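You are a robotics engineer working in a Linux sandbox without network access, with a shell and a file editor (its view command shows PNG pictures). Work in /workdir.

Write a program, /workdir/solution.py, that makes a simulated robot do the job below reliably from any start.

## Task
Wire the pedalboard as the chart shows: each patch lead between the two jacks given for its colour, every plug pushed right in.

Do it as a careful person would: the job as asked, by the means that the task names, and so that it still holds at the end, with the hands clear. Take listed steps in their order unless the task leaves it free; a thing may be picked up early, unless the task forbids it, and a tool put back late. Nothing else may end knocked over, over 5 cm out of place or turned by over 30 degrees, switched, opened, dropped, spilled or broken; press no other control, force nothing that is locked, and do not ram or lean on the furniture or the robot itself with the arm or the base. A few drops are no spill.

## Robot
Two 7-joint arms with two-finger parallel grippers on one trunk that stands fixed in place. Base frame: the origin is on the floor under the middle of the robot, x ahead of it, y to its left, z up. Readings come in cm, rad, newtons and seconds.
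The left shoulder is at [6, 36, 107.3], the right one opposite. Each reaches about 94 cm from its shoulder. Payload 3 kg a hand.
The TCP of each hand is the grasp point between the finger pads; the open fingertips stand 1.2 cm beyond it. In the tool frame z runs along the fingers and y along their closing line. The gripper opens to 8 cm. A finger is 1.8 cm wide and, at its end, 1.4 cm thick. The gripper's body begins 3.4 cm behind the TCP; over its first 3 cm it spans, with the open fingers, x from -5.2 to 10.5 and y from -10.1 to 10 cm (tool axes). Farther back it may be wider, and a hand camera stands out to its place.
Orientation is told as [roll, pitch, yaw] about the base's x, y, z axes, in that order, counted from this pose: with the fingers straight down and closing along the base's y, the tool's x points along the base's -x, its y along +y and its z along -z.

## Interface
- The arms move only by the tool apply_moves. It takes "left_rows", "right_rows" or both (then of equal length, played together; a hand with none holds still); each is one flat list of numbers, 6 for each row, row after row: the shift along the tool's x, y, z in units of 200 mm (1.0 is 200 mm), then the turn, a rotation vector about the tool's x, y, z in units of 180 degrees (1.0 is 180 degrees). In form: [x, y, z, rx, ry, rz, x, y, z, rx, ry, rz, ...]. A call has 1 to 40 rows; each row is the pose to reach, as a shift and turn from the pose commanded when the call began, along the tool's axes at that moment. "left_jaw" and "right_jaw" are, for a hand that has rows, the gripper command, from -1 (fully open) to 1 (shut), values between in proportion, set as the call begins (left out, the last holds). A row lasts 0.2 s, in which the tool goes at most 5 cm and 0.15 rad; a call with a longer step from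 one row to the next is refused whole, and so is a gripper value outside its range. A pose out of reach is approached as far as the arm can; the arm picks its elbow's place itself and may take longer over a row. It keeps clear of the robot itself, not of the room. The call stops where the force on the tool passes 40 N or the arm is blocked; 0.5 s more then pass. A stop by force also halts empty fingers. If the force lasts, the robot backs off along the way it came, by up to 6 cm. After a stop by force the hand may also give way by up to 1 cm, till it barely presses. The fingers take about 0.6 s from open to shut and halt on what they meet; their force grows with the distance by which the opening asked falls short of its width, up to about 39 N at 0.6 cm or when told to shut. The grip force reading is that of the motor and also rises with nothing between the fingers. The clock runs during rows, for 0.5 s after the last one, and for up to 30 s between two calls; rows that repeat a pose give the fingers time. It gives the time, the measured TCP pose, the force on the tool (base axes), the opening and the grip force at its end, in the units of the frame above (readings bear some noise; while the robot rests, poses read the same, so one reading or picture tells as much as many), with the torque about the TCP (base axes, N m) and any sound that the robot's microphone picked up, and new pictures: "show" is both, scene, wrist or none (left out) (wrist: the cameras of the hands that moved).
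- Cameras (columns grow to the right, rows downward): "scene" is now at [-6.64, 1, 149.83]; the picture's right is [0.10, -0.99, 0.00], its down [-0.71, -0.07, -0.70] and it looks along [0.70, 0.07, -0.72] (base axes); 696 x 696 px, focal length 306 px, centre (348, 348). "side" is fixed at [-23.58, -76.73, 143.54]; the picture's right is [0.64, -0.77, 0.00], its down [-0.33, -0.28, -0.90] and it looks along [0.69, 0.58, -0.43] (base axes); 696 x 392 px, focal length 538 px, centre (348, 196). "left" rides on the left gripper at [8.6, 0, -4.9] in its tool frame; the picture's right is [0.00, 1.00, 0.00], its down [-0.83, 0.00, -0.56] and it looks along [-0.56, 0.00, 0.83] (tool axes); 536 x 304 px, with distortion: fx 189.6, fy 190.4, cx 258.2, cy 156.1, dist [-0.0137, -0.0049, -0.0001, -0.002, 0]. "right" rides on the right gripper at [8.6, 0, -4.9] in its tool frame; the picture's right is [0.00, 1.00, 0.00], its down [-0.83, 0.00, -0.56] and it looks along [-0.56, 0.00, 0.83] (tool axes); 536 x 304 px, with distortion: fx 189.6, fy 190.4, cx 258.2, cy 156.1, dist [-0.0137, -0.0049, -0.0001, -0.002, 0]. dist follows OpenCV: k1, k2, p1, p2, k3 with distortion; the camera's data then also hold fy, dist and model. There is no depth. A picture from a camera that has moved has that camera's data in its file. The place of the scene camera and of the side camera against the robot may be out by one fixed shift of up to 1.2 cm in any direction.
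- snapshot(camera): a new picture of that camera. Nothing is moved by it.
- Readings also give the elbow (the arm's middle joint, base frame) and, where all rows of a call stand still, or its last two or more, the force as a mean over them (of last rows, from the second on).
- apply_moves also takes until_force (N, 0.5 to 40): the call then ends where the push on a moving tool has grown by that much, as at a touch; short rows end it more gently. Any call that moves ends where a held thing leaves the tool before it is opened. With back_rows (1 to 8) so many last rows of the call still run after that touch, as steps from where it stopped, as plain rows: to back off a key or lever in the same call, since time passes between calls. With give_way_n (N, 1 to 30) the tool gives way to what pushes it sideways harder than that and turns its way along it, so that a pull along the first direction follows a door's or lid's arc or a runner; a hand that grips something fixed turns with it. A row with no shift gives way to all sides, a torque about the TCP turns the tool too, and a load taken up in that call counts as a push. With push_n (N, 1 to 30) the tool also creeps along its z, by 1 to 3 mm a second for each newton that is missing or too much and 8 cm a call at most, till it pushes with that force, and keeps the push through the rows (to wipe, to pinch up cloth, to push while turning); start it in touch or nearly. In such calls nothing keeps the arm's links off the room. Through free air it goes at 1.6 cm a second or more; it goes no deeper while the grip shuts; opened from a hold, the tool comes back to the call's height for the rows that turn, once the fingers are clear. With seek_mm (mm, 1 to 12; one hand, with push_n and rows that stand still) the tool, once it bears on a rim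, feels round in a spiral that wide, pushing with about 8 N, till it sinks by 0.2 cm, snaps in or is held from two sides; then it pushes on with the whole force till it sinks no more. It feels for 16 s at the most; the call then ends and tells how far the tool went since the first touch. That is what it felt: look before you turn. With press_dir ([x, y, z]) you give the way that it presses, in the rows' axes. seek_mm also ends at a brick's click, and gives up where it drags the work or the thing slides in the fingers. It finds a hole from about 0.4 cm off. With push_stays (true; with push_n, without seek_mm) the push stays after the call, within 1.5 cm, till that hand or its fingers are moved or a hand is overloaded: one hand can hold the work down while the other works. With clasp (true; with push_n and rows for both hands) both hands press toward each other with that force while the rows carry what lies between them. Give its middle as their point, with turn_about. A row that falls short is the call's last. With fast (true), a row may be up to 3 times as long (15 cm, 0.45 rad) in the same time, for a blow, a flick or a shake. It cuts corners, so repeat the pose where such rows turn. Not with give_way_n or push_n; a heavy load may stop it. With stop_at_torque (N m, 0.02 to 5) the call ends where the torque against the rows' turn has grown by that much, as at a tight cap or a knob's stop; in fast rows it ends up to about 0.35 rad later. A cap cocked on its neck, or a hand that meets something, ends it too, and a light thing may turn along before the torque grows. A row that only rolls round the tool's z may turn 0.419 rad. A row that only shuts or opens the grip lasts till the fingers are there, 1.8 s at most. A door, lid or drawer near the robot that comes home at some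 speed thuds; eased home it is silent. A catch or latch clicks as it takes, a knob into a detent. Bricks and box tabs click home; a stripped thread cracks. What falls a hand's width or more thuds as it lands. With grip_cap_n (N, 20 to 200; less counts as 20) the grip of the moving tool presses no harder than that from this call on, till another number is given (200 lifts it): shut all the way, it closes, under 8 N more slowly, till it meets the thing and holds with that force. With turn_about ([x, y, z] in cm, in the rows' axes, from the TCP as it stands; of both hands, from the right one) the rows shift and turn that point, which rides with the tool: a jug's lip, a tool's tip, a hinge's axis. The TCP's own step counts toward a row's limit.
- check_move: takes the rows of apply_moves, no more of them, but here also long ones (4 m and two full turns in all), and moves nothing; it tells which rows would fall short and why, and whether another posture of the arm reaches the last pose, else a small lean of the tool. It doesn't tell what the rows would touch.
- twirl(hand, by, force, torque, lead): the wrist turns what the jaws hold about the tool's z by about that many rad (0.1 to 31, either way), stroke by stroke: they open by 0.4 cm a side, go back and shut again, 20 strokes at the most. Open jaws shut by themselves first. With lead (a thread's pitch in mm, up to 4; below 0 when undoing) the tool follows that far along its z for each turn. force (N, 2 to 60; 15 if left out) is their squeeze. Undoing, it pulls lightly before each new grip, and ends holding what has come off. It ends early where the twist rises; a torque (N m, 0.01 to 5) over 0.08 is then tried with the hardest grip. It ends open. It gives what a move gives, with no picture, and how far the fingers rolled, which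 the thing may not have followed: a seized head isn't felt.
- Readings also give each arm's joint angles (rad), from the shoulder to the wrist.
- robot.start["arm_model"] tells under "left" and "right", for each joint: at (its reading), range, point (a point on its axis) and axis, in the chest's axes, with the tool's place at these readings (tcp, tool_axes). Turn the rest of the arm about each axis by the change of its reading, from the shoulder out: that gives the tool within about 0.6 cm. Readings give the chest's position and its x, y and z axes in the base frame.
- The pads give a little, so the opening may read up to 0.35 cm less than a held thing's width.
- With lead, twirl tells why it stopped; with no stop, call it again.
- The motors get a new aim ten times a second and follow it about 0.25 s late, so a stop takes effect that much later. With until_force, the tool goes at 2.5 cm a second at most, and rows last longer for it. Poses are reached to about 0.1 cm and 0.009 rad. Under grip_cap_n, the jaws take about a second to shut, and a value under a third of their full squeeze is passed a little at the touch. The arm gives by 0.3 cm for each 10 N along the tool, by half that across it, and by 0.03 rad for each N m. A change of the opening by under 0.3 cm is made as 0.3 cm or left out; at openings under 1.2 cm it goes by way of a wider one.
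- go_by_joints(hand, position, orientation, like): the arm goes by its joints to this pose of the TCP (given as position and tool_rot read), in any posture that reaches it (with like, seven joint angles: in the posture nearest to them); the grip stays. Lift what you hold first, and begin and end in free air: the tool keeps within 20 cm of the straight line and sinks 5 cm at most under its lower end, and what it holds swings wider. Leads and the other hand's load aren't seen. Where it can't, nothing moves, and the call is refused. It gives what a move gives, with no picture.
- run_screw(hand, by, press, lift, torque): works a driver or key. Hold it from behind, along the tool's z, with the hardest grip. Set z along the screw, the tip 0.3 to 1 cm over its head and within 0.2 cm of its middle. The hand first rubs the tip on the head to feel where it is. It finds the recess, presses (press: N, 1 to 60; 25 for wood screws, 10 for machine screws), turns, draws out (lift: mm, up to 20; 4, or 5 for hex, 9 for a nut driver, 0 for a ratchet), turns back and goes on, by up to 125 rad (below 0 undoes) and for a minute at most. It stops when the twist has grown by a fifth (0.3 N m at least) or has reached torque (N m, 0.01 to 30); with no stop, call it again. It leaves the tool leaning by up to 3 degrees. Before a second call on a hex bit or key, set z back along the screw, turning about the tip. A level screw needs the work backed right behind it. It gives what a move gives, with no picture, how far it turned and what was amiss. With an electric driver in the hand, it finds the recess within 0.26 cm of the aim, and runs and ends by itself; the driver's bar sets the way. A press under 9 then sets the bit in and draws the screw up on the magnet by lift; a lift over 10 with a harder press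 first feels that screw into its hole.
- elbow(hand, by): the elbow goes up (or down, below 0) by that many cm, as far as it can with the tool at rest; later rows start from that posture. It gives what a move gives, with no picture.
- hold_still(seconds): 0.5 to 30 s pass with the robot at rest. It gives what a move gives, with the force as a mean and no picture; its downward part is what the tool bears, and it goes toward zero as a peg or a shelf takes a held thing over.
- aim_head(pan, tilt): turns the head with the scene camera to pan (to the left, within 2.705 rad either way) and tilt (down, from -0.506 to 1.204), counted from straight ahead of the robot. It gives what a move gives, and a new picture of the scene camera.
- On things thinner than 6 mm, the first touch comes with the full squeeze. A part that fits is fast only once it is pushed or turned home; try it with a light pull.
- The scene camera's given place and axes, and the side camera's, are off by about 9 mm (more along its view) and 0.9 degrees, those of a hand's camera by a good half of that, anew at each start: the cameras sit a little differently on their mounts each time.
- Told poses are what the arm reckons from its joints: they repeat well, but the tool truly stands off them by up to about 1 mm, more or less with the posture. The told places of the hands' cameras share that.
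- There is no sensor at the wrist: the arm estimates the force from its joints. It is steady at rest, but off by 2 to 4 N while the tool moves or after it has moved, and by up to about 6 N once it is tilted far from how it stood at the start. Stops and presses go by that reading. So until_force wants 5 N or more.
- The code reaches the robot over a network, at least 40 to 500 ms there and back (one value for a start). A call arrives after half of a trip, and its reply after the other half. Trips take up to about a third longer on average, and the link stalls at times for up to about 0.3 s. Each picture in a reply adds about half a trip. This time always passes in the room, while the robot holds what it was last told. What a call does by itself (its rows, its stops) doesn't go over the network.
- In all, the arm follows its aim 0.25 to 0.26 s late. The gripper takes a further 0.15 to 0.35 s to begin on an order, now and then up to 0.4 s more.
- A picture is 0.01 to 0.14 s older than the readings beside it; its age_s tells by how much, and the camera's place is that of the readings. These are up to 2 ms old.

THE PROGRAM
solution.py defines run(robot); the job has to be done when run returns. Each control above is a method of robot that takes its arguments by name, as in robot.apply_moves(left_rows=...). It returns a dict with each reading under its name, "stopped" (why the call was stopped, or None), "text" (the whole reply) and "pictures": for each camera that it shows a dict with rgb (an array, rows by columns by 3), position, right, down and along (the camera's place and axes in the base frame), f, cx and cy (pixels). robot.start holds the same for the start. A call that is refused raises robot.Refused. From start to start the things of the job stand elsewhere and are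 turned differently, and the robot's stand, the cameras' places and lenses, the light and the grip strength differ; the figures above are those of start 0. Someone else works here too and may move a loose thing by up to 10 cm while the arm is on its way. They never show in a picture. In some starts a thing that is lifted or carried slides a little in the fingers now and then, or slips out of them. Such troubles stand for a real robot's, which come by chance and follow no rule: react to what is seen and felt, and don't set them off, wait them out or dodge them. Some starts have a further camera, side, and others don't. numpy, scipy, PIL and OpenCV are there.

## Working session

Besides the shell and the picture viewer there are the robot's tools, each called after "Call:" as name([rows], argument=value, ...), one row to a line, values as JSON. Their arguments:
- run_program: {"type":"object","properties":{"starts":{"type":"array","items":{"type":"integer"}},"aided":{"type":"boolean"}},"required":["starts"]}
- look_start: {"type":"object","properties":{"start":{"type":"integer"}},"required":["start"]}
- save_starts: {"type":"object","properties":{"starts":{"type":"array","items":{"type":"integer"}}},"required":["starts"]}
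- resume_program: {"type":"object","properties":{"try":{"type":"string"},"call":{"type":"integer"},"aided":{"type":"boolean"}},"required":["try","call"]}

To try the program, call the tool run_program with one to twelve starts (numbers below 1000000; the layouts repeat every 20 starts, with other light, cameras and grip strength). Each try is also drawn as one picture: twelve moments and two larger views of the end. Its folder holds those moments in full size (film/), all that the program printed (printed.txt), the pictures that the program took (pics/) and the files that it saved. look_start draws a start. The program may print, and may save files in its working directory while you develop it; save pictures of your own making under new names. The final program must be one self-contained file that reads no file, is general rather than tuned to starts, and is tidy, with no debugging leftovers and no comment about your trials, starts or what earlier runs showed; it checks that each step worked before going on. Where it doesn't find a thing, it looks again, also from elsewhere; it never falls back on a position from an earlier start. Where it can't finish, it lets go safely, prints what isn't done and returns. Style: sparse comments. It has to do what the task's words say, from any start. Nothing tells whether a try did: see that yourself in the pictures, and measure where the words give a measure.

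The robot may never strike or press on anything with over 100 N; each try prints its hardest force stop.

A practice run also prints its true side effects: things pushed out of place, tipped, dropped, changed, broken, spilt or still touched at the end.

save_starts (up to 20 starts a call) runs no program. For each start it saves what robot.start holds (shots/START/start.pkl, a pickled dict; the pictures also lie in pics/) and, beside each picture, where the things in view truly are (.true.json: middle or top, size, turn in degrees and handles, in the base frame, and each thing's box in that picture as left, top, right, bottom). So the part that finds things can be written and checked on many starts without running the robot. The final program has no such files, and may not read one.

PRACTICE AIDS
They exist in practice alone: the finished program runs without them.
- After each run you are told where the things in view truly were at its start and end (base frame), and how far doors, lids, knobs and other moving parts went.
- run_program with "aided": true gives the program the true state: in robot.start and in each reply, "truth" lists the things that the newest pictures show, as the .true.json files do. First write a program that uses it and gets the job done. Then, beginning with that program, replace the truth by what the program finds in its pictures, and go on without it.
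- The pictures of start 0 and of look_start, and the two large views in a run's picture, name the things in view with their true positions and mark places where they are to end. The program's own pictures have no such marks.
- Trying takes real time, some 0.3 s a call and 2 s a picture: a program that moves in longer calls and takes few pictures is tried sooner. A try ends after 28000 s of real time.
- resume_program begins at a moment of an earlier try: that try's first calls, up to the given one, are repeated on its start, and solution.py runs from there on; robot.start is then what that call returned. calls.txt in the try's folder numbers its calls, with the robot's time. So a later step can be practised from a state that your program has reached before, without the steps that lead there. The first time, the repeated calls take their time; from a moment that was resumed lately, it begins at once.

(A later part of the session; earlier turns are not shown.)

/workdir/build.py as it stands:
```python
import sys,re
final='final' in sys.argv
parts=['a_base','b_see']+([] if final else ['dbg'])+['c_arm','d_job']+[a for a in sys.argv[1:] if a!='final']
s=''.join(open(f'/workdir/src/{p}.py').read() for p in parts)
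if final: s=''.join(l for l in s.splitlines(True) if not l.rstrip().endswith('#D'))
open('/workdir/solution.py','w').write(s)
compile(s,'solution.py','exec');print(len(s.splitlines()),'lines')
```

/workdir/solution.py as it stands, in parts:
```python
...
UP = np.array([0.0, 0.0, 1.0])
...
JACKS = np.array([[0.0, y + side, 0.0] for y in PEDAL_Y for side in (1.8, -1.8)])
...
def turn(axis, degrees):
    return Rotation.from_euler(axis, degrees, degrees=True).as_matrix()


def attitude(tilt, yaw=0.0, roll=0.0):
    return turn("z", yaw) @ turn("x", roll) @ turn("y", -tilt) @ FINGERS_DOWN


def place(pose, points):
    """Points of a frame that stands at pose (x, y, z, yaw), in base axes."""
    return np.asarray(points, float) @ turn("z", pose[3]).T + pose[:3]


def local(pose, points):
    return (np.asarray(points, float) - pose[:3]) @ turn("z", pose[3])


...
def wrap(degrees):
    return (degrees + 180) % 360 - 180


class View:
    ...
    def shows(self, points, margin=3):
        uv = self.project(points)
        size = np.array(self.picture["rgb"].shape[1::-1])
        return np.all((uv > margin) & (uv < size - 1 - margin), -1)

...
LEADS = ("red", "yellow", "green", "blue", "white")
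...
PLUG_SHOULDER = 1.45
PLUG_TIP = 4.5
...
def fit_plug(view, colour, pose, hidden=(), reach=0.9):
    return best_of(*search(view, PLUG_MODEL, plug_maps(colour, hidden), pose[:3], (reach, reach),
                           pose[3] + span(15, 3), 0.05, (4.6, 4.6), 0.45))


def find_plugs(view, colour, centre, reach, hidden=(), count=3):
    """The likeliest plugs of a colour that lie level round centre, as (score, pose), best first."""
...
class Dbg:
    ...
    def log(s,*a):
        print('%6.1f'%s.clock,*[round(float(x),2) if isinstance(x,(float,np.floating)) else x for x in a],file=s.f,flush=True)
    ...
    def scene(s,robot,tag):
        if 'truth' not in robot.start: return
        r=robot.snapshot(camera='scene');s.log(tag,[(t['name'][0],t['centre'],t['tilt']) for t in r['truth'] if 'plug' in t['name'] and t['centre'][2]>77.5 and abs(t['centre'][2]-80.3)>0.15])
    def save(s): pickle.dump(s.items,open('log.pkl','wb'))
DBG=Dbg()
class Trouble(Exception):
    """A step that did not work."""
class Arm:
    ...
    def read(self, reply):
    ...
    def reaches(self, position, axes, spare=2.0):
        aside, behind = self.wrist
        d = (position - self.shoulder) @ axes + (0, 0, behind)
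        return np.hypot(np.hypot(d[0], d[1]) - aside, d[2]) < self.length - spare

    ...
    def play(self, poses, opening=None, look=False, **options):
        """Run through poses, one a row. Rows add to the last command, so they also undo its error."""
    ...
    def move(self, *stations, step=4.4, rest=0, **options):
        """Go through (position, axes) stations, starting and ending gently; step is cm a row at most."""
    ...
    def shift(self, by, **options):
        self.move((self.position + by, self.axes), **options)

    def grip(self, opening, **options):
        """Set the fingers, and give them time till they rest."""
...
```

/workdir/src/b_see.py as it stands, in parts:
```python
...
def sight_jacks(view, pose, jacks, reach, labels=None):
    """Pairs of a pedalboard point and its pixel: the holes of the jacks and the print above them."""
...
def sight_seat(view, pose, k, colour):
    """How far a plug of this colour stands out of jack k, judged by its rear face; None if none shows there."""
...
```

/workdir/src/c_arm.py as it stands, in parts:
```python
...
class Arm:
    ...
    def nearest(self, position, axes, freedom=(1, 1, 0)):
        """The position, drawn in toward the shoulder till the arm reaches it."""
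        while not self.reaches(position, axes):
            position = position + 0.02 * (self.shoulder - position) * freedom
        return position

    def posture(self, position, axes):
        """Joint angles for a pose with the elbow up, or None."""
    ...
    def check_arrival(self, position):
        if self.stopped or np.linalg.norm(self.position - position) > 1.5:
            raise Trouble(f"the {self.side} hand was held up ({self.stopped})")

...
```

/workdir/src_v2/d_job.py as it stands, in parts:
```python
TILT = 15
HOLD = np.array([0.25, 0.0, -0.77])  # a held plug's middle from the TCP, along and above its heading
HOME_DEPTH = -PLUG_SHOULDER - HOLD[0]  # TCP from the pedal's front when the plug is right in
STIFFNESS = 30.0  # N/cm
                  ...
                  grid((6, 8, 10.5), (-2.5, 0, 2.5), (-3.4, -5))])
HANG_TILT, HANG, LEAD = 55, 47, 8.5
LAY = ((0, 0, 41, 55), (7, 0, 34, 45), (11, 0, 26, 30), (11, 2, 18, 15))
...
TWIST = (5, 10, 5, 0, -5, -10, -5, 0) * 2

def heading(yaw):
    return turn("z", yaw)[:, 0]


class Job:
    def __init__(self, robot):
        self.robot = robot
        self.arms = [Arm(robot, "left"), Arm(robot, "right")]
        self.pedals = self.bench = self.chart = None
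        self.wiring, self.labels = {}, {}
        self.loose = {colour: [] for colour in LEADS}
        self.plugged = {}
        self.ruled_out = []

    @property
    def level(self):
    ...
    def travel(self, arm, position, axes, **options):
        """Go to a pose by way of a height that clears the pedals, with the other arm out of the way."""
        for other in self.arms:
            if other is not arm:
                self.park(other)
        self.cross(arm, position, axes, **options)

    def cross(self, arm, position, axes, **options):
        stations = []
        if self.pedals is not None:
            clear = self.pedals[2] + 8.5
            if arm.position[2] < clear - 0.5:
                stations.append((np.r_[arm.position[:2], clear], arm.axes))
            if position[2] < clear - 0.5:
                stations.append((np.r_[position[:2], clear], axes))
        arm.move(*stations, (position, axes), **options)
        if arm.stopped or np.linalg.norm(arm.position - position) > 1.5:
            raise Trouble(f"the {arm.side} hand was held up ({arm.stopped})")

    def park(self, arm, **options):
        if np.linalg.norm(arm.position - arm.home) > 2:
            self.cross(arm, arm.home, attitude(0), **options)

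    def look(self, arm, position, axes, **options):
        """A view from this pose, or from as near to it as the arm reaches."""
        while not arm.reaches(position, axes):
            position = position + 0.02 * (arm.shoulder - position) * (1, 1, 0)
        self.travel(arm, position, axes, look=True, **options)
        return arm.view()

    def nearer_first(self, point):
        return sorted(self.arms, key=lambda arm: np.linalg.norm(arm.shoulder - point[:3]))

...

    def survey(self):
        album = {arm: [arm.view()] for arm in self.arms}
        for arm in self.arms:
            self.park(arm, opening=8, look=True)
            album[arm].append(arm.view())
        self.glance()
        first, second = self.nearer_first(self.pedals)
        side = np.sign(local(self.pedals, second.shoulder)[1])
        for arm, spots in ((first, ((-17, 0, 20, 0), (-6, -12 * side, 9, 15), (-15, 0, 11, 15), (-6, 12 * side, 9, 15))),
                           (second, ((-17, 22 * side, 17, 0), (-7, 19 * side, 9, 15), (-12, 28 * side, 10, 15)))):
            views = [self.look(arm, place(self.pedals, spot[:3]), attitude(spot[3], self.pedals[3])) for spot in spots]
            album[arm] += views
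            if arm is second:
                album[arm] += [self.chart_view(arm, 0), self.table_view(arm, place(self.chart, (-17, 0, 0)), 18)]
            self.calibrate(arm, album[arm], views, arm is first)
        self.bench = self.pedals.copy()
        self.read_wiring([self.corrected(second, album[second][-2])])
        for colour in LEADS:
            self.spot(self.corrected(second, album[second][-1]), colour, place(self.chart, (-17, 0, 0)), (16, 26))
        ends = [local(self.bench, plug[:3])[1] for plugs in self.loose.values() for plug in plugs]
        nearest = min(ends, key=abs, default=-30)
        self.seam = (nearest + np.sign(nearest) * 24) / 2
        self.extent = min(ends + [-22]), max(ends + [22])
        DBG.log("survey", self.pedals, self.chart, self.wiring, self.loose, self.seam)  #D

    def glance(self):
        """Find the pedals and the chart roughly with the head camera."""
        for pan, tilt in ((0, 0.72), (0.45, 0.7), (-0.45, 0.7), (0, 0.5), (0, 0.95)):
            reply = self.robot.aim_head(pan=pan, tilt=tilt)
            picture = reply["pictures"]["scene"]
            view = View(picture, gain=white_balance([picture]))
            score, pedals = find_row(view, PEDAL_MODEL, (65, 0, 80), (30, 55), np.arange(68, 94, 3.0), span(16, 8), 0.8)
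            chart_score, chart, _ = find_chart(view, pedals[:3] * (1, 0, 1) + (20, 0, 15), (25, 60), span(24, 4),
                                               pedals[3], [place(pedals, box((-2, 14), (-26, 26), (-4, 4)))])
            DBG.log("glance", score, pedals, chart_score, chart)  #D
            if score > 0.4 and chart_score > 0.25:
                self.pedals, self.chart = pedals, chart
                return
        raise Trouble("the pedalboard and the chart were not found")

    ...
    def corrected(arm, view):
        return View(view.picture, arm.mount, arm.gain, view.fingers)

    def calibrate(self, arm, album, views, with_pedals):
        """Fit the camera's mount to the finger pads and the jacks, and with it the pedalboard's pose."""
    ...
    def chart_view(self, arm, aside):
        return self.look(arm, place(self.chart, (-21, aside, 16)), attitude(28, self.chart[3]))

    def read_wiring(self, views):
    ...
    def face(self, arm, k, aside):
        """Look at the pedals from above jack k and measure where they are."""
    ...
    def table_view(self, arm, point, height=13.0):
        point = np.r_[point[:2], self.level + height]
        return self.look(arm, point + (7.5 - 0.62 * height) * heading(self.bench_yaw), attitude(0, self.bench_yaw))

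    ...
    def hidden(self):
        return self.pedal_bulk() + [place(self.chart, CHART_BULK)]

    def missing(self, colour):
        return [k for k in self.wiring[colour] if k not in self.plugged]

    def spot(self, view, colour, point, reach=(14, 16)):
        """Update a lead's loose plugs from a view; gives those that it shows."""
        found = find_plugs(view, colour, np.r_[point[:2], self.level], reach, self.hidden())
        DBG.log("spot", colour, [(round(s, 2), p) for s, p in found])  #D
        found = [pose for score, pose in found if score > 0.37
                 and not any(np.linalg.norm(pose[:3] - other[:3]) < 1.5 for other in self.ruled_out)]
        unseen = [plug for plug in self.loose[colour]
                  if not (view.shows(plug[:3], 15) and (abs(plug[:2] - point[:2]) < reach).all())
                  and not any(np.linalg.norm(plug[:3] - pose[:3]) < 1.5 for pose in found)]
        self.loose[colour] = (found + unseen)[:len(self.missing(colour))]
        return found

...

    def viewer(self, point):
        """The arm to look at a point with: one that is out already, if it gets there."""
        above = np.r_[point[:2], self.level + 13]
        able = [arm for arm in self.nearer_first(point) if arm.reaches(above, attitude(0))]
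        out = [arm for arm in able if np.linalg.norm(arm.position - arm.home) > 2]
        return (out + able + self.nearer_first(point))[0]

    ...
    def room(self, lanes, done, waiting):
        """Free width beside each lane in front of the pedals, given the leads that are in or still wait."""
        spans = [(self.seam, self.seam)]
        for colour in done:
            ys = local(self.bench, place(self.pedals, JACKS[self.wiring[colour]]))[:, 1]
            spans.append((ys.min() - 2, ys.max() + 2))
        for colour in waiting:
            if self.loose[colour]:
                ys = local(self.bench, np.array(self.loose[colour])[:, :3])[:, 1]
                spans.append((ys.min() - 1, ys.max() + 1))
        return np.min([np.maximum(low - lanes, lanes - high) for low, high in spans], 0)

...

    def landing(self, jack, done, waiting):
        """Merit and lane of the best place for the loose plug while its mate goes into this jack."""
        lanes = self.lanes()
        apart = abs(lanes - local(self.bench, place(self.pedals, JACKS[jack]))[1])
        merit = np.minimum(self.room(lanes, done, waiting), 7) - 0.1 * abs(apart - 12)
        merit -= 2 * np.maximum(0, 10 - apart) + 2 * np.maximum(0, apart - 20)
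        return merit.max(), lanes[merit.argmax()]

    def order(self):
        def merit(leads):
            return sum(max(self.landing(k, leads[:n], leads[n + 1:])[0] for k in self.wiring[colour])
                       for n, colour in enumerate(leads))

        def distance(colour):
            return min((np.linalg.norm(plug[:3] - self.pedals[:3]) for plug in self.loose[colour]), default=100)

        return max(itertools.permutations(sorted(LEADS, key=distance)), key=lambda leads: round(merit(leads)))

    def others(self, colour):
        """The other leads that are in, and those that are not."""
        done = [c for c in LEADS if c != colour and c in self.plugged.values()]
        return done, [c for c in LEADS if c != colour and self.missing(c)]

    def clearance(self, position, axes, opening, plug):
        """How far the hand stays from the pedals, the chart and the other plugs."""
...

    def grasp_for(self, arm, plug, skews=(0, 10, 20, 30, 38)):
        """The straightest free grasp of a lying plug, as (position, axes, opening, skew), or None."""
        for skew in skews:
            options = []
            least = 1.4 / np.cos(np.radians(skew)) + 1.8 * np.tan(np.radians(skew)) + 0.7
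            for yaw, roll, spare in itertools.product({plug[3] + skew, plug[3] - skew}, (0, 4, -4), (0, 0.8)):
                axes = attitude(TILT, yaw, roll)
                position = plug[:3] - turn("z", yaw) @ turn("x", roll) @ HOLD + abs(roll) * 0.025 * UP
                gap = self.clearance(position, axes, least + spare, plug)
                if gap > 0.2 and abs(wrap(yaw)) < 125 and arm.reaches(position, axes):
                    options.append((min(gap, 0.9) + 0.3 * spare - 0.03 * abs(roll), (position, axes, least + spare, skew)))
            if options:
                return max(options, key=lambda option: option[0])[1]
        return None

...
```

```bash
cd /workdir; python3 - <<'E'
p='src/d_job.py';s=open(p).read()
def sub(a,b,new):
    global s
    i=s.index(a);j=s.index(b,i) if b else len(s)
    s=s[:i]+new+s[j:]
def rep(a,b):
    global s
    assert s.count(a)==1,a
    s=s.replace(a,b)

sub('HANG_TILT, HANG','def heading','''TWIST = (8.4, 0, -8.4, 0) * 4
SEATED = 0.4  # the widest gap that a plug which is right in seems to have

# Hand heights over the boards at which a lead's lower plug clears the pedals and at which it grazes the boards.
HANG, GRAZE = 49, (44, 41)
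HANG_TILT, HANG_LEAD = 45, 9.0
# Laying that plug down: the hand's way back, share of the way to the jack, height and tilt.
LAY = ((7, 0, 34, 32), (11, 0, 26, 22), (11, 0.15, 18, 15), (11, 0.5, 16, 15))

Hold = namedtuple("Hold", "colour tilt drop")


''')
rep('''        self.ruled_out = []

    @property''','''        self.let_downs = []  # places where a plug was expected but not got

    @property''')

sub('    def cross(self','    def nearer_first','''    def cross(self, arm, position, axes, **options):
        clear = 0 if self.pedals is None else self.pedals[2] + 8.5
        astray = arm.astray()
        if arm.position[2] < clear + 6 * astray - 0.5:
            arm.move((np.r_[arm.position[:2], clear + 6 * astray], arm.axes), step=3)
        if astray:
            arm.go(arm.position, arm.axes)
        arm.go(np.r_[position[:2], max(position[2], clear)], axes)
        arm.move((position, axes), **options)
        arm.check_arrival(position)

    def park(self, arm, **options):
        if np.linalg.norm(arm.position - arm.home) > 2:
            self.cross(arm, arm.home, attitude(0), **options)

    def look(self, arm, position, axes):
        """A view from this pose, or from as near to it as the arm reaches."""
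        self.travel(arm, arm.nearest(position, axes), axes, look=True)
        return arm.view()

''')

sub('    def survey(self)','        self.bench = self.pedals.copy()','''    def survey(self, offset):
        """Find the pedals, the chart and the leads, and calibrate both hand cameras on the way."""
        album = {arm: [arm.view()] for arm in self.arms}
        for arm in self.arms:
            self.cross(arm, arm.home + offset, attitude(0), opening=8, rest=3, look=True)
            album[arm].append(arm.view())
        self.glance(offset[1] / 15)
        first, second = self.nearer_first(self.pedals)
        side = np.sign(local(self.pedals, second.shoulder)[1])
        tours = {first: ((-17, 0, 20, 0), (-6, -12, 9, 15), (-15, 0, 11, 15), (-6, 12, 9, 15)),
                 second: ((-17, 22, 17, 0), (-7, 19, 9, 15), (-12, 28, 10, 15))}
        for arm, tour in tours.items():
            views = [self.look(arm, place(self.pedals, (x, y * side, z)) + offset, attitude(tilt, self.pedals[3]))
                     for x, y, z, tilt in tour]
            album[arm] += views
            if arm is second:
                album[arm] += [self.chart_view(arm, 0), self.table_view(arm, place(self.chart, (-17, 0, 0)), 18)]
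            self.calibrate(arm, album[arm], views, arm is first)
''')
rep('''        self.read_wiring([self.corrected(second, album[second][-2])])
        for colour in LEADS:
            self.spot(self.corrected(second, album[second][-1]), colour, place(self.chart, (-17, 0, 0)), (16, 26))
''','''        sheet, leads = (self.corrected(second, view) for view in album[second][len(views) + 2:][:2])
        self.read_wiring([sheet])
        for colour in LEADS:
            self.spot(leads, colour, place(self.chart, (-17, 0, 0)), (16, 26))
''')
rep("def glance(self):","def glance(self, askew):")
rep("aim_head(pan=pan, tilt=tilt)","aim_head(pan=pan + askew, tilt=tilt)")

sub('    def spot(self','    def viewer','''    def believable(self, plug):
        on_boards = -15 < local(self.bench, plug[:3])[0] < 10
        return on_boards and sum(np.linalg.norm(plug[:3] - other[:3]) < 1.5 for other in self.let_downs) < 2

    def spot(self, view, colour, point, reach=(14, 16)):
        """Update a lead's loose plugs from a view; gives those that it shows."""
        found = find_plugs(view, colour, np.r_[point[:2], self.level], reach, self.hidden())
        DBG.log("spot", colour, [(round(s, 2), p) for s, p in found])  #D
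        found = [pose for score, pose in found if score > 0.37 and self.believable(pose)]
        unseen = [plug for plug in self.loose[colour]
                  if not (view.shows(plug[:3], 15) and (abs(plug[:2] - point[:2]) < reach).all())
                  and not any(np.linalg.norm(plug[:3] - pose[:3]) < 1.5 for pose in found)]
        held = sum(arm.hold is not None and arm.hold.colour == colour for arm in self.arms)
        self.loose[colour] = (found + unseen)[:len(self.missing(colour)) - held]
        return found

    def hunt(self, colour):
        """Look for a lead's loose plugs where they should be, then all along the boards, till there is a plan."""
        plan, known = self.plan(colour), self.loose[colour]
        near = known[0][:3] if known else place(self.chart, (-17, 0, 0))
        ends = local(self.bench, place(self.chart, [(0, -21, 0), (0, 21, 0)]))[:, 1]
        sweep = [place(self.bench, (-4, y, 0)) for y in np.arange(min(*ends, -24), max(*ends, 24) + 14, 14)]
        seen = set()
        for point in [near] + sorted(sweep, key=lambda p: np.linalg.norm(p - near)):
            arm = plan[0] if plan else self.viewer(point)
            view, plan = self.table_view(arm, point, 13 if point is near else 17), None
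            if self.spot(view, colour, point):
                for other in self.others(colour)[1]:
                    if any(np.linalg.norm(a[:3] - b[:3]) < 12 for a in self.loose[other] for b in self.loose[colour]):
                        self.spot(view, other, point)
                seen.add(id(point))
                plan = self.plan(colour)
                if plan or len(seen) > 1:
                    return plan
        return None

''')
rep('''        seen = set()
''','''        sightings = 0
''')
rep('''                seen.add(id(point))
                plan = self.plan(colour)
                if plan or len(seen) > 1:''','''                plan, sightings = self.plan(colour), sightings + 1
                if plan or sightings > 1:''')

sub('    def landing(self','    def order','''    def lane_of(self, point):
        return local(self.bench, point[:3])[1]

    def jack(self, k):
        return place(self.pedals, JACKS[k])

    def at_lane(self, lane, back=8.5):
        """Where a plug lies in a lane, clear of the pedals."""
        front = min(0, local(self.bench, self.pedals[:3])[0])
        return place(self.bench, np.outer(lane, (0, 1, 0)).squeeze() + (front - back, 0, self.level - self.bench[2]))

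    def hang_pose(self, point, height):
        return point + HANG_LEAD * heading(self.bench[3]) + height * UP, attitude(HANG_TILT, self.bench[3])

    def landing(self, k, done, waiting, arm=None):
        """Merit and lane of the best place for the loose plug while its mate goes into jack k."""
        lanes = self.lanes()
        apart = abs(lanes - self.lane_of(self.jack(k)))
        merit = np.minimum(self.room(lanes, done, waiting), 7) - 0.1 * abs(apart - 12)
        merit -= 2 * np.maximum(0, 10 - apart) + 2 * np.maximum(0, apart - 20)
        if arm:
            merit -= 30 * ~arm.reaches(*self.hang_pose(self.at_lane(lanes), HANG))
        return merit.max(), lanes[merit.argmax()]

    def resting_place(self, colour, near, arms):
        """Where to lay a held plug down within reach of these arms: in the clear, with slack in its cable."""
        lanes = self.lanes()
        points = self.at_lane(lanes, 8)
        merit = np.minimum(self.room(lanes, *self.others(colour)), 2.7) - 0.1 * abs(lanes - self.lane_of(near))
        for mate in self.loose[colour] + [self.jack(k) for k in self.wiring[colour] if k in self.plugged]:
            aside = 3 if local(self.bench, mate[:3])[0] > 3 else 8
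            merit -= 2 * np.maximum(0, aside - abs(lanes - self.lane_of(mate)))
            merit -= 2 * np.maximum(0, np.linalg.norm(points - mate[:3], axis=1) - 24)
        for arm in arms:
            merit -= 30 * ~arm.reaches(points + UP, attitude(TILT, self.bench[3]), 3)
        return points[merit.argmax()]

''')
rep("ys = local(self.bench, place(self.pedals, JACKS[self.wiring[colour]]))[:, 1]","ys = [self.lane_of(self.jack(k)) for k in self.wiring[colour]]")
rep("spans.append((ys.min() - 2, ys.max() + 2))","spans.append((min(ys) - 2, max(ys) + 2))")
rep("ys = local(self.bench, np.array(self.loose[colour])[:, :3])[:, 1]","ys = [self.lane_of(plug) for plug in self.loose[colour]]")
rep("spans.append((ys.min() - 1, ys.max() + 1))","spans.append((min(ys) - 1, max(ys) + 1))")
rep("ends = [local(self.bench, plug[:3])[1] for","ends = [self.lane_of(plug) for")

sub('    def grasp_for',None,'''    def grasp_for(self, arm, plug):
        """The straightest free grasp of a lying plug, as (position, axes, opening, skew), or None."""
        for skew in (0, 10, 20, 30, 38):
            options = []
            least = 1.4 / np.cos(np.radians(skew)) + 1.8 * np.tan(np.radians(skew)) + 0.7
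            for yaw, roll, spare in itertools.product({plug[3] + skew, plug[3] - skew}, (0, 4, -4, 7, -7), (0, 0.8)):
                axes = attitude(TILT, yaw, roll)
                position = plug[:3] - turn("z", yaw) @ turn("x", roll) @ HOLD + abs(roll) * 0.025 * UP
                if abs(wrap(yaw)) < 125 and arm.reaches(position, axes, 1):
                    gap = self.clearance(position, axes, least + spare, plug)
                    merit = min(gap, 0.9) + 0.3 * spare - 0.05 * abs(roll)
                    options += [(merit, (position, axes, least + spare, skew))] if gap > 0.1 else []
            for _, grasp in sorted(options, key=lambda option: -option[0])[:2]:
                if arm.posture(*grasp[:2]) is not None:
                    return grasp
        return None

    def at_jack(self, k, depth, tilt=TILT, drop=-HOLD[2]):
        return place(self.pedals, JACKS[k] + (depth, 0, drop)), attitude(tilt, self.pedals[3])

    def serves(self, arm, k):
        return arm.reaches(*self.at_jack(k, HOME_DEPTH), spare=3)

    def lies_ready(self, plug, k):
        """Whether a plug can be left where it is while its mate goes into jack k."""
        x, y, _ = local(self.pedals, plug[:3]) - JACKS[k]
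        return -12 < x < -4 and 6 < abs(y) < 23 and any(self.grasp_for(arm, plug) for arm in self.arms)

    def plan(self, colour):
        """The best arm, plug and jack to go on with; None if there is no grasp."""
        jacks = self.missing(colour)
        plans = []
        for arm, plug in itertools.product(self.arms, self.loose[colour]):
            grasp = self.grasp_for(arm, plug)
            for k in jacks if grasp else ():
                merit = 0.1 * -grasp[3] - 0.01 * np.linalg.norm(plug[:3] - arm.shoulder)
                if self.serves(arm, k):
                    merit += 6 + (len(jacks) == 2) * self.landing(k, *self.others(colour), arm)[0]
                else:
                    merit -= 0.03 * np.linalg.norm(plug[:3] - self.jack(k))
                plans.append((merit, (arm, plug, k)))
        return max(plans, key=lambda plan: plan[0])[1] if plans else None

    # Handling

    def close_on(self, arm, colour, position, axes, opening):
        """Come down round a plug and grip it."""
        arm.move((position + 1.9 * UP, axes), step=1.5, opening=opening)
        arm.move((position, axes), step=0.45, until_force=7)
        if arm.position[2] > position[2] + 0.35:
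            arm.shift(5 * UP)
            raise Trouble(f"something lies beside the {colour} plug")
        arm.grip(0)
        arm.view()  #D
        if not 1.1 < arm.width < 1.42:
            self.release(arm, opening)
            raise Trouble(f"the {colour} plug was not caught")

    def pick(self, arm, colour, plug):
        self.let_downs.append(plug)
        for attempt in range(5):
            grasp = self.grasp_for(arm, plug)
            if grasp is None:
                raise Trouble(f"the {colour} plug cannot be grasped where it lies")
            position, axes, opening, skew = grasp
            off = np.linalg.norm(arm.position - position - 4 * UP)
            if attempt and off < 0.7 and abs(arm.width - opening) < 0.5 and np.trace(axes.T @ arm.axes) > 2.97:
                break
            if off > 4:
                self.travel(arm, position + 4 * UP, axes, step=3, opening=opening, look=True)
            else:
                arm.move((position + 4 * UP, axes), step=2, rest=2, opening=opening, look=True)
            score, seen = fit_plug(arm.view(), colour, plug, self.hidden(), 1.5)
            DBG.log("fit", colour, round(score, 2), seen, "skew", skew, "open", opening)  #D
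            if score < 0.45:
                raise Trouble(f"the {colour} plug is not where it was")
            self.loose[colour] = [seen if other is plug else other for other in self.loose[colour]]
            plug = seen
        self.close_on(arm, colour, position, axes, opening)
        self.loose[colour] = [other for other in self.loose[colour] if other is not plug]
        self.let_downs = []
        arm.hold = Hold(colour, np.degrees(np.arcsin(-arm.axes[2, 0])), arm.position[2] - self.level)
        DBG.log("held", arm.hold, arm.width)  #D

    def regrip(self, arm, k):
        """Take hold of the plug in jack k again."""
        colour = self.plugged[k]
        gap = self.seat(arm, k)
        if gap is None:
            raise Trouble(f"the {colour} plug is not in its jack")
        position, axes = self.at_jack(k, HOME_DEPTH - max(gap, 0))
        arm.move((position + 4 * UP, axes), step=2, rest=2, opening=2.2)
        self.close_on(arm, colour, position, axes, 2.2)
        arm.hold = Hold(colour, TILT, arm.position[2] - self.pedals[2])

    def release(self, arm, opening):
        arm.grip(opening)
        arm.hold = None
        arm.shift(3.5 * UP, step=1.5)

    def check_hold(self, arm):
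        if arm.width < 1.1:
            colour, arm.hold = arm.hold.colour, None
            self.loose[colour].append(np.r_[arm.position[:2], self.level, 0])
            raise Trouble(f"the {colour} plug slipped out")

    def put_down(self, arm, takers):
        hold, yaw = arm.hold, self.bench[3]
        point = self.resting_place(hold.colour, arm.position, takers)
        DBG.log("put", point)  #D
        position, axes = point - HOLD[0] * heading(yaw) + hold.drop * UP, attitude(hold.tilt, yaw)
        self.travel(arm, position + 2 * UP, axes, step=3)
        self.check_hold(arm)
        arm.move((position + 0.05 * UP, axes), step=0.45, until_force=7)
        self.loose[hold.colour].append(np.r_[point, yaw])
        self.release(arm, 2.8)

    def swing_over(self, arm, k):
        """Lift the lead till its other plug hangs free, and lay that down beside jack k, tip ahead."""
        colour, yaw = arm.hold.colour, self.bench[3]
        _, lane = self.landing(k, *self.others(colour), arm)
        DBG.log("lane", colour, k, lane)  #D
        spot = self.at_lane(lane)
        mate = np.r_[(self.loose[colour] or [arm.position])[0][:2], self.level]
        axes = attitude(HANG_TILT, yaw)
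        arm.move((np.r_[arm.position[:2], max(arm.position[2], self.level + 10)], arm.axes), step=3)
        for point in (mate + 28 * UP - 2 * heading(yaw), mate + HANG * UP + 3 * heading(yaw)):
            arm.go(arm.nearest(point, axes, (1, 0.2, 0)), axes)
            self.check_hold(arm)
        self.loose[colour] = [np.r_[spot, yaw]]
        arm.go(*self.hang_pose(spot, HANG))
        DBG.scene(self.robot, "hang")  #D
        arm.move(self.hang_pose(spot, GRAZE[0]), step=1)
        arm.move(self.hang_pose(spot, GRAZE[1]), step=0.08)
        DBG.scene(self.robot, "graze")  #D
        self.check_hold(arm)
        across = (self.lane_of(self.jack(k)) - lane) * heading(yaw + 90)
        arm.move(*[(self.hang_pose(spot, height)[0] - back * heading(yaw) + share * across, attitude(tilt, yaw))
                   for back, share, height, tilt in LAY], step=1.8, look=True)
        self.check_hold(arm)
        self.spot(arm.view(), colour, spot)

    def insert(self, arm, k):
        hold = arm.hold
        mates = self.loose[hold.colour] + [self.jack(j) for j in self.wiring[hold.colour] if j != k]
        self.face(arm, k, np.copysign(3.5, self.lane_of(self.jack(k)) - self.lane_of(mates[0])))
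        self.check_hold(arm)
        clear = HOME_DEPTH - PLUG_TIP + PLUG_SHOULDER

        def pose(depth):
            return self.at_jack(k, depth, hold.tilt, hold.drop + 0.04)

        position, axes = pose(clear - 2)
        arm.move((position + 3 * UP, axes), (position, axes), step=2.5)
        arm.move(pose(clear - 1.2), step=0.5)
        arm.move(pose(clear - 0.6), step=0.4)
        arm.view()  #D
        self.check_hold(arm)
        rest = arm.force
        arm.move(pose(HOME_DEPTH + 0.3), step=0.2, until_force=8)
        DBG.log("push", k, round(-self.gap(arm), 2), arm.force - rest, arm.snapped)  #D
        snapped = self.drive_home(arm, rest)
        if self.gap(arm) > 2.2:
            arm.move(pose(clear - 1.5), step=1)
            raise Trouble(f"the {hold.colour} plug missed its jack")
        self.plugged[k] = hold.colour
        DBG.log("IN", k, hold.colour, snapped, 0)  #D
        self.release(arm, 2.2)
        self.secure(arm, k, snapped)

    def gap(self, arm):
        return HOME_DEPTH - local(self.pedals, arm.position)[0]

    def twist(self, arm, advance):
        """Work the held plug to and fro about its axis, which lets it slide with little force on the pedalboard."""
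        ahead, axis = heading(self.pedals[3]), arm.position - arm.hold.drop * UP
        poses = []
        for n, angle in enumerate(TWIST, 1):
            twist = Rotation.from_rotvec(np.radians(angle) * ahead).as_matrix()
            poses.append((axis + twist @ (arm.position - axis) + advance * n / len(TWIST) * ahead, twist @ arm.axes))
        arm.play(poses)

    def drive_home(self, arm, rest):
        """Twist the plug in till it snaps or goes no farther; gives whether it snapped."""
        ahead, snapped, gaps = heading(self.pedals[3]), arm.snapped, [self.gap(arm)]

        def push():
            return (rest - arm.force) @ ahead

        while not snapped and gaps[-1] > -1.0 and len(gaps) < 17:
            if len(gaps) > 2 and gaps[-1] > 2.2 or len(gaps) > 4 and gaps[-4] - gaps[-1] < 0.12:
                break
            self.twist(arm, np.clip(0.3 + (8 - push()) / STIFFNESS, 0.05, 0.55))
            snapped = arm.snapped
            gaps.append(self.gap(arm))
            DBG.log("twist", 0, np.array([-gaps[-1], 0, 0]), arm.force - rest, snapped)  #D
        if snapped and push() < 7:
            arm.shift((9 - push()) / STIFFNESS * ahead, step=0.2)
        arm.shift(-max(push() - 2, 0) / STIFFNESS * ahead)
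        return snapped

    def seat(self, arm, k):
        """How far the plug stands out of jack k; None if it is not there."""
        for aside in (2, -4):
            gap = sight_seat(self.face(arm, k, aside), self.pedals, k, self.plugged[k])
            if gap is not None:
                return gap
        return None

    def secure(self, arm, k, snapped):
        """Check that the plug in jack k is right in, and push it again if it is not."""
        colour = self.plugged[k]
        for attempt in range(4):
            gap = self.seat(arm, k)
            if gap is None and not snapped:
                del self.plugged[k]
                raise Trouble(f"the {colour} plug is not in its jack")
            if gap is None or gap < SEATED and (snapped or attempt):
                self.doubts.discard(k)
                return
            self.doubts.add(k)
            if attempt < 3:
                self.regrip(arm, k)
                snapped = self.drive_home(arm, arm.force)
                self.release(arm, 2.2)

    def unplug(self, arm, k):
        self.regrip(arm, k)
        ahead, rest = heading(self.pedals[3]), arm.force
        for _ in range(20):
            pull = (arm.force - rest) @ ahead
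            if self.gap(arm) > PLUG_TIP - PLUG_SHOULDER + 0.3:
                break
            self.twist(arm, -np.clip(0.35 + (8 - pull) / STIFFNESS, 0.1, 0.6))
            DBG.log("untwist", self.gap(arm), arm.force - rest)  #D
            if arm.width < 1.1:
                self.release(arm, 2.2)
                raise Trouble(f"the {self.plugged[k]} plug does not come out")
        del self.plugged[k]
        arm.shift(-2 * ahead, step=0.5, until_force=12)

    # The job

    def server(self, k):
        return max(self.nearer_first(self.jack(k)), key=lambda arm: self.serves(arm, k))

    def step(self, colour):
        """Get one of the lead's loose plugs into its jack, or nearer to it."""
        plan = self.hunt(colour)
        seated = [k for k in self.wiring[colour] if k in self.plugged]
        if plan:
            arm, plug, k = plan
            DBG.log("PLAN", colour, arm.side, plug, k, 0, self.serves(arm, k))  #D
            self.pick(arm, colour, plug)
        elif seated:
            print(f"the loose {colour} plug cannot be taken; starting that lead anew")
            arm, k = self.server(seated[0]), seated[0]
            DBG.log("PLAN", colour, arm.side, np.zeros(4), k, 0, "UNPLUG")  #D
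            self.unplug(arm, k)
            self.loose[colour], self.let_downs = [], []
        else:
            self.let_downs = []
            raise Trouble(f"no {colour} plug can be taken")
        if not self.serves(arm, k):
            self.put_down(arm, self.arms)
            return
        for _ in range(3):
            if len(self.missing(colour)) == 1 or any(self.lies_ready(mate, k) for mate in self.loose[colour]):
                break
            self.swing_over(arm, k)
        self.insert(arm, k)

    def wire(self, colour):
        for _ in range(10):
            if not self.missing(colour):
                return
            try:
                self.step(colour)
            except Trouble as trouble:
                print(trouble)
                DBG.log("TROUBLE", trouble)  #D
                self.let_go()

    def inspect(self):
        """Look at every plug once more, and push in what has come loose."""
        for group in np.array_split(np.arange(len(JACKS)), 3):
            arm = self.server(group[1])
            view = self.face(arm, group[1], 0)
            gaps = {k: sight_seat(view, self.pedals, k, self.plugged[k]) for k in group.tolist() if k in self.plugged}
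            for k, gap in gaps.items():
                if gap is None or gap >= SEATED or k in self.doubts:
                    gap = self.seat(self.server(k), k)
                if gap is None or gap >= SEATED or k in self.doubts:
                    self.secure(self.server(k), k, False)

    def let_go(self):
        for arm in self.arms:
            try:
                if arm.hold and self.gap(arm) < 2.2 and abs(arm.position[2] - self.pedals[2] - 0.8) < 0.6:
                    self.release(arm, 2.2)
                elif arm.hold:
                    self.check_hold(arm)
                    self.put_down(arm, [arm])
            except Trouble as trouble:
                print(trouble)

    def withdraw(self):
        self.let_go()
        for arm in self.arms:
            try:
                if arm.hold:
                    self.release(arm, 3)
                self.park(arm)
            except Trouble as trouble:
                print(trouble)

    def undone(self):
        if not self.wiring:
            return list(LEADS)
        return [c for c in LEADS if self.missing(c) or self.doubts & set(self.wiring[c])]

    def work(self):
        for offset in ((0, 0, 0), (-2, 3, 2), (-1, -3, 1)):
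            try:
                self.survey(np.array(offset))
                break
            except Trouble as trouble:
                print(trouble)
                DBG.log("TROUBLE", trouble)  #D
        else:
            return
        order = self.order()
        DBG.log("order", order)  #D
        for _ in range(3):
            for colour in order:
                self.wire(colour)
                DBG.save()  #D
            try:
                self.inspect()
                if not self.undone():
                    return
            except Trouble as trouble:
                print(trouble)
                DBG.log("TROUBLE", trouble)  #D
                self.let_go()


def run(robot):
    job = Job(robot)
    try:
        job.work()
    finally:
        job.withdraw()
        DBG.save()  #D
    undone = job.undone()
    print(f"Not done: the {', '.join(undone)} lead(s)." if undone else "All five leads are plugged in.")
''')
rep("        self.plugged = {}\n","        self.plugged = {}\n        self.doubts = set()  # jacks whose plug may not be right in\n")
open(p,'w').write(s)
E
python3 build.py; python3 -m pyflakes solution.py 2>&1 | head; awk 'length>120 && !/#D$/ {print FILENAME": "FNR": "length}' src/[a-d]_*.py
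```

```text
1273 lines
python3.13: No module named pyflakes
```

```bash
cd /workdir; cat > dev/ed.py <<'E'
class Ed:
    def __init__(s,name): s.p=f'/workdir/src/{name}.py';s.s=open(s.p).read()
    def sub(s,a,b,new):
        i=s.s.index(a);j=s.s.index(b,i) if b else len(s.s);s.s=s.s[:i]+new+s.s[j:];s.save()
    def rep(s,a,b):
        assert s.s.count(a)==1,(s.s.count(a),a);s.s=s.s.replace(a,b);s.save()
    def save(s): open(s.p,'w').write(s.s)
E
PYTHONPATH=dev python3 - <<'E'
from ed import Ed
e=Ed('d_job')
e.sub('        snapped = self.drive_home(arm, rest)\n','    def gap(','''        self.plugged[k] = hold.colour
        self.doubts.add(k)
        snapped = self.drive_home(arm, rest)
        if not snapped and self.gap(arm) > 1.5:
            self.pull_out(arm, k)
            raise Trouble(f"the {hold.colour} plug did not go into its jack")
        DBG.log("IN", k, hold.colour, snapped, 0)  #D
        self.release(arm, 2.2)
        self.secure(arm, k, snapped)

''')
e.sub('    def seat(self','    # The job','''    def pull_out(self, arm, k):
        ahead, rest = heading(self.pedals[3]), arm.force
        for _ in range(20):
            if self.gap(arm) > PLUG_TIP - PLUG_SHOULDER or arm.width < 1.1:
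                break
            self.twist(arm, -np.clip(0.35 + (8 - (arm.force - rest) @ ahead) / STIFFNESS, 0.1, 0.6))
            DBG.log("untwist", self.gap(arm), arm.force - rest)  #D
        if arm.width < 1.1:
            self.release(arm, 2.2)
            raise Trouble(f"the {self.plugged[k]} plug does not come out")
        del self.plugged[k]
        arm.shift(-2.5 * ahead, step=0.5, until_force=12)

    def seat(self, arm, k):
        """How far the plug stands out of jack k; None if that can't be seen."""
        for aside in (2, -4):
            view = self.face(arm, k, aside)
            gap = sight_seat(view, self.pedals, k, self.plugged[k])
            if gap is not None:
                return gap
            if sight_jacks(view, self.pedals, [k], 0.3):
                raise Trouble(f"the {self.plugged.pop(k)} plug is not in its jack")
        return None

    def secure(self, arm, k, snapped):
        """Check that the plug in jack k is right in, and push it again if it is not."""
        for attempt in range(4):
            gap = self.seat(arm, k)
            if snapped if gap is None else gap < SEATED and (snapped or attempt):
                self.doubts.discard(k)
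                return
            self.doubts.add(k)
            if attempt < 3:
                self.regrip(arm, k, gap)
                snapped = self.drive_home(arm, arm.force)
                self.release(arm, 2.2)

''')
e.sub('    def regrip(self','        arm.move((position + 4 * UP, axes), step=2, rest=2, opening=2.2)','''    def regrip(self, arm, k, gap):
        """Take hold of the plug in jack k again, coming from above."""
        colour = self.plugged[k]
        position, axes = self.at_jack(k, HOME_DEPTH - max(gap or 0, 0))
''')
e.rep('''            self.unplug(arm, k)
''','''            self.regrip(arm, k, self.seat(arm, k))
            self.pull_out(arm, k)
''')
e.sub('            for k, gap in gaps.items():','    def let_go','''            for k, gap in gaps.items():
                if gap is None or gap >= SEATED or k in self.doubts:
                    self.secure(self.server(k), k, k not in self.doubts)

''')
e.rep('''        album = {arm: [arm.view()] for arm in self.arms}
''','''        album = {arm: [arm.view()] for arm in self.arms}
''')
e.rep('''                album[arm] += [self.chart_view(arm, 0), self.table_view(arm, place(self.chart, (-17, 0, 0)), 18)]
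''','''                sheet, leads = self.chart_view(arm, 0), self.table_view(arm, place(self.chart, (-17, 0, 0)), 18)
                album[arm] += [sheet, leads]
''')
e.rep('''        sheet, leads = (self.corrected(second, view) for view in album[second][len(views) + 2:][:2])
        self.read_wiring([sheet])
''','''        self.read_wiring([self.corrected(second, sheet)])
''')
e.rep("self.spot(leads, colour","self.spot(self.corrected(second, leads), colour")
E
python3 build.py
```

```text
1267 lines
```

Call:
run_program(starts=[3,16], aided=true)

```text
start 3: the program crashed; ended at 94 s after 54 calls; force stops 0; side effects: rig yellow lead b is still touched; rig yellow lead a does not stay where it was left; picture: runs/025_start3/film.png
truly, at the start (base frame, cm): red patch lead middle [61.7, -12.5, 76.2]; red jack plug middle [73.7, -10.8, 76.6], turned -90.0 degrees; red jack plug middle [73.7, -14.2, 76.6], turned -90.0 degrees; yellow patch lead middle [61.7, 1.9, 76.2]; yellow jack plug middle [73.7, 3.6, 76.6], turned -90.0 degrees; yellow jack plug middle [73.7, 0.2, 76.6], turned -90.0 degrees; blue patch lead middle [61.7, -26.9, 76.2]; blue jack plug middle [73.7, -25.2, 76.6], turned -90.0 degrees; blue jack plug middle [73.7, -28.6, 76.6], turned -90.0 degrees; green patch lead middle [61.7, -5.3, 76.2]; green jack plug middle [73.7, -3.6, 76.6], turned -90.0 degrees; green jack plug middle [73.7, -7.0, 76.6], turned -90.0 degrees; white patch lead middle [61.7, -19.7, 76.2]; white jack plug middle [73.7, -18.0, 76.6], turned -90.0 degrees; white jack plug middle [73.7, -21.4, 76.6], turned -90.0 degrees; pedalboard middle [72.8, 33.0, 80.1], turned -90.0 degrees
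truly, at the end (base frame, cm): red patch lead middle [61.7, -12.5, 76.2]; red jack plug middle [73.7, -10.8, 76.6], turned -90.0 degrees; red jack plug middle [73.7, -14.2, 76.6], turned -90.0 degrees; yellow patch lead middle [32.1, 52.8, 94.1]; yellow jack plug middle [29.0, 63.6, 76.8], turned 54.0 degrees; yellow jack plug middle [43.0, 48.0, 106.8], turned -88.0 degrees; blue patch lead middle [61.7, -26.9, 76.2]; blue jack plug middle [73.7, -25.2, 76.6], turned -90.0 degrees; blue jack plug middle [73.7, -28.6, 76.6], turned -90.0 degrees; green patch lead middle [61.7, -5.3, 76.2]; green jack plug middle [73.7, -3.6, 76.6], turned -90.0 degrees; green jack plug middle [73.7, -7.0, 76.6], turned -90.0 degrees; white patch lead middle [61.7, -19.7, 76.2]; white jack plug middle [73.7, -18.0, 76.6], turned -90.0 degrees; white jack plug middle [73.7, -21.4, 76.6], turned -90.0 degrees; wiring board middle [66.5, 33.0, 75.4], turned -90.0 degrees
something lies beside the yellow plug
Traceback (most recent call last):
  File "solution.py", line 1262, in run
    job.work()
    ~~~~~~~~^^
  File "solution.py", line 1247, in work
    self.wire(colour)
    ~~~~~~~~~^^^^^^^^
  File "solution.py", line 1191, in wire
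    self.step(colour)
    ~~~~~~~~~^^^^^^^^
  File "solution.py", line 1166, in step
    self.pick(arm, colour, plug)
    ~~~~~~~~~^^^^^^^^^^^^^^^^^^^
  File "solution.py", line 996, in pick
    self.close_on(arm, colour, position, axes, opening)
    ~~~~~~~~~~~~~^^^^^^^^^^^^^^^^^^^^^^^^^^^^^^^^^^^^^^
  File "solution.py", line 971, in close_on
    arm.view()  #D
    ~~~~~~~~^^
  File "solution.py", line 496, in view
    self.send(self.robot.snapshot, camera=self.side)
    ~~~~~~~~~^^^^^^^^^^^^^^^^^^^^^^^^^^^^^^^^^^^^^^^
  File "solution.py", line 455, in send
    self.read(control(**arguments))
    ~~~~~~~~~^^^^^^^^^^^^^^^^^^^^^^
  File "solution.py", line 443, in read
    self.position = np.array(reply[self.side + "_position"])
                             ~~~~~^^^^^^^^^^^^^^^^^^^^^^^^^
KeyError: 'left_position'

start 16: the program crashed; ended at 158 s after 92 calls; force stops 0; side effects: rig yellow lead b is still touched; rig yellow lead a does not stay where it was left; picture: runs/025_start16/film.png
truly, at the start (base frame, cm): red patch lead middle [71.7, -22.5, 76.2]; red jack plug middle [83.7, -20.8, 76.6], turned -90.0 degrees; red jack plug middle [83.7, -24.2, 76.6], turned -90.0 degrees; yellow patch lead middle [71.7, -8.1, 76.2]; yellow jack plug middle [83.7, -6.4, 76.6], turned -90.0 degrees; yellow jack plug middle [83.7, -9.8, 76.6], turned -90.0 degrees; blue patch lead middle [71.7, -36.9, 76.2]; blue jack plug middle [83.7, -35.2, 76.6], turned -90.0 degrees; blue jack plug middle [83.7, -38.6, 76.6], turned -90.0 degrees; green patch lead middle [71.7, -15.3, 76.2]; green jack plug middle [83.7, -13.6, 76.6], turned -90.0 degrees; green jack plug middle [83.7, -17.0, 76.6], turned -90.0 degrees; white patch lead middle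 [71.7, -29.7, 76.2]; white jack plug middle [83.7, -28.0, 76.6], turned -90.0 degrees; white jack plug middle [83.7, -31.4, 76.6], turned -90.0 degrees; red electric guitar middle [31.0, 77.1, 164.1], turned 0.0 degrees
truly, at the end (base frame, cm): red patch lead middle [71.7, -22.5, 76.2]; red jack plug middle [83.7, -20.8, 76.6], turned -90.0 degrees; red jack plug middle [83.7, -24.2, 76.6], turned -90.0 degrees; yellow patch lead middle [35.9, -47.3, 91.8]; yellow jack plug middle [35.1, -45.8, 70.6], turned 74.0 degrees; yellow jack plug middle [43.0, -48.0, 107.0], turned -89.0 degrees; blue patch lead middle [71.7, -36.9, 76.2]; blue jack plug middle [83.7, -35.2, 76.6], turned -90.0 degrees; blue jack plug middle [83.7, -38.6, 76.6], turned -90.0 degrees; green patch lead middle [71.5, -15.5, 76.2]; green jack plug middle [83.3, -13.5, 76.6], turned -87.0 degrees; green jack plug middle [83.7, -17.0, 76.6], turned -90.0 degrees; white patch lead middle [71.7, -29.7, 76.2]; white jack plug middle [83.7, -28.0, 76.6], turned -90.0 degrees; white jack plug middle [83.7, -31.4, 76.6], turned -90.0 degrees
something lies beside the yellow plug
something lies beside the yellow plug
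no yellow plug can be taken
something lies beside the yellow plug
something lies beside the yellow plug
no yellow plug can be taken
something lies beside the yellow plug
Traceback (most recent call last):
  File "solution.py", line 1262, in run
    job.work()
    ~~~~~~~~^^
  File "solution.py", line 1247, in work
    self.wire(colour)
    ~~~~~~~~~^^^^^^^^
  File "solution.py", line 1191, in wire
    self.step(colour)
    ~~~~~~~~~^^^^^^^^
  File "solution.py", line 1166, in step
    self.pick(arm, colour, plug)
    ~~~~~~~~~^^^^^^^^^^^^^^^^^^^
  File "solution.py", line 996, in pick
    self.close_on(arm, colour, position, axes, opening)
    ~~~~~~~~~~~~~^^^^^^^^^^^^^^^^^^^^^^^^^^^^^^^^^^^^^^
  File "solution.py", line 971, in close_on
    arm.view()  #D
    ~~~~~~~~^^
  File "solution.py", line 496, in view
    self.send(self.robot.snapshot, camera=self.side)
    ~~~~~~~~~^^^^^^^^^^^^^^^^^^^^^^^^^^^^^^^^^^^^^^^
  File "solution.py", line 455, in send
    self.read(control(**arguments))
    ~~~~~~~~~^^^^^^^^^^^^^^^^^^^^^^
  File "solution.py", line 443, in read
    self.position = np.array(reply[self.side + "_position"])
                             ~~~~~^^^^^^^^^^^^^^^^^^^^^^^^^
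KeyError: 'right_position'
```

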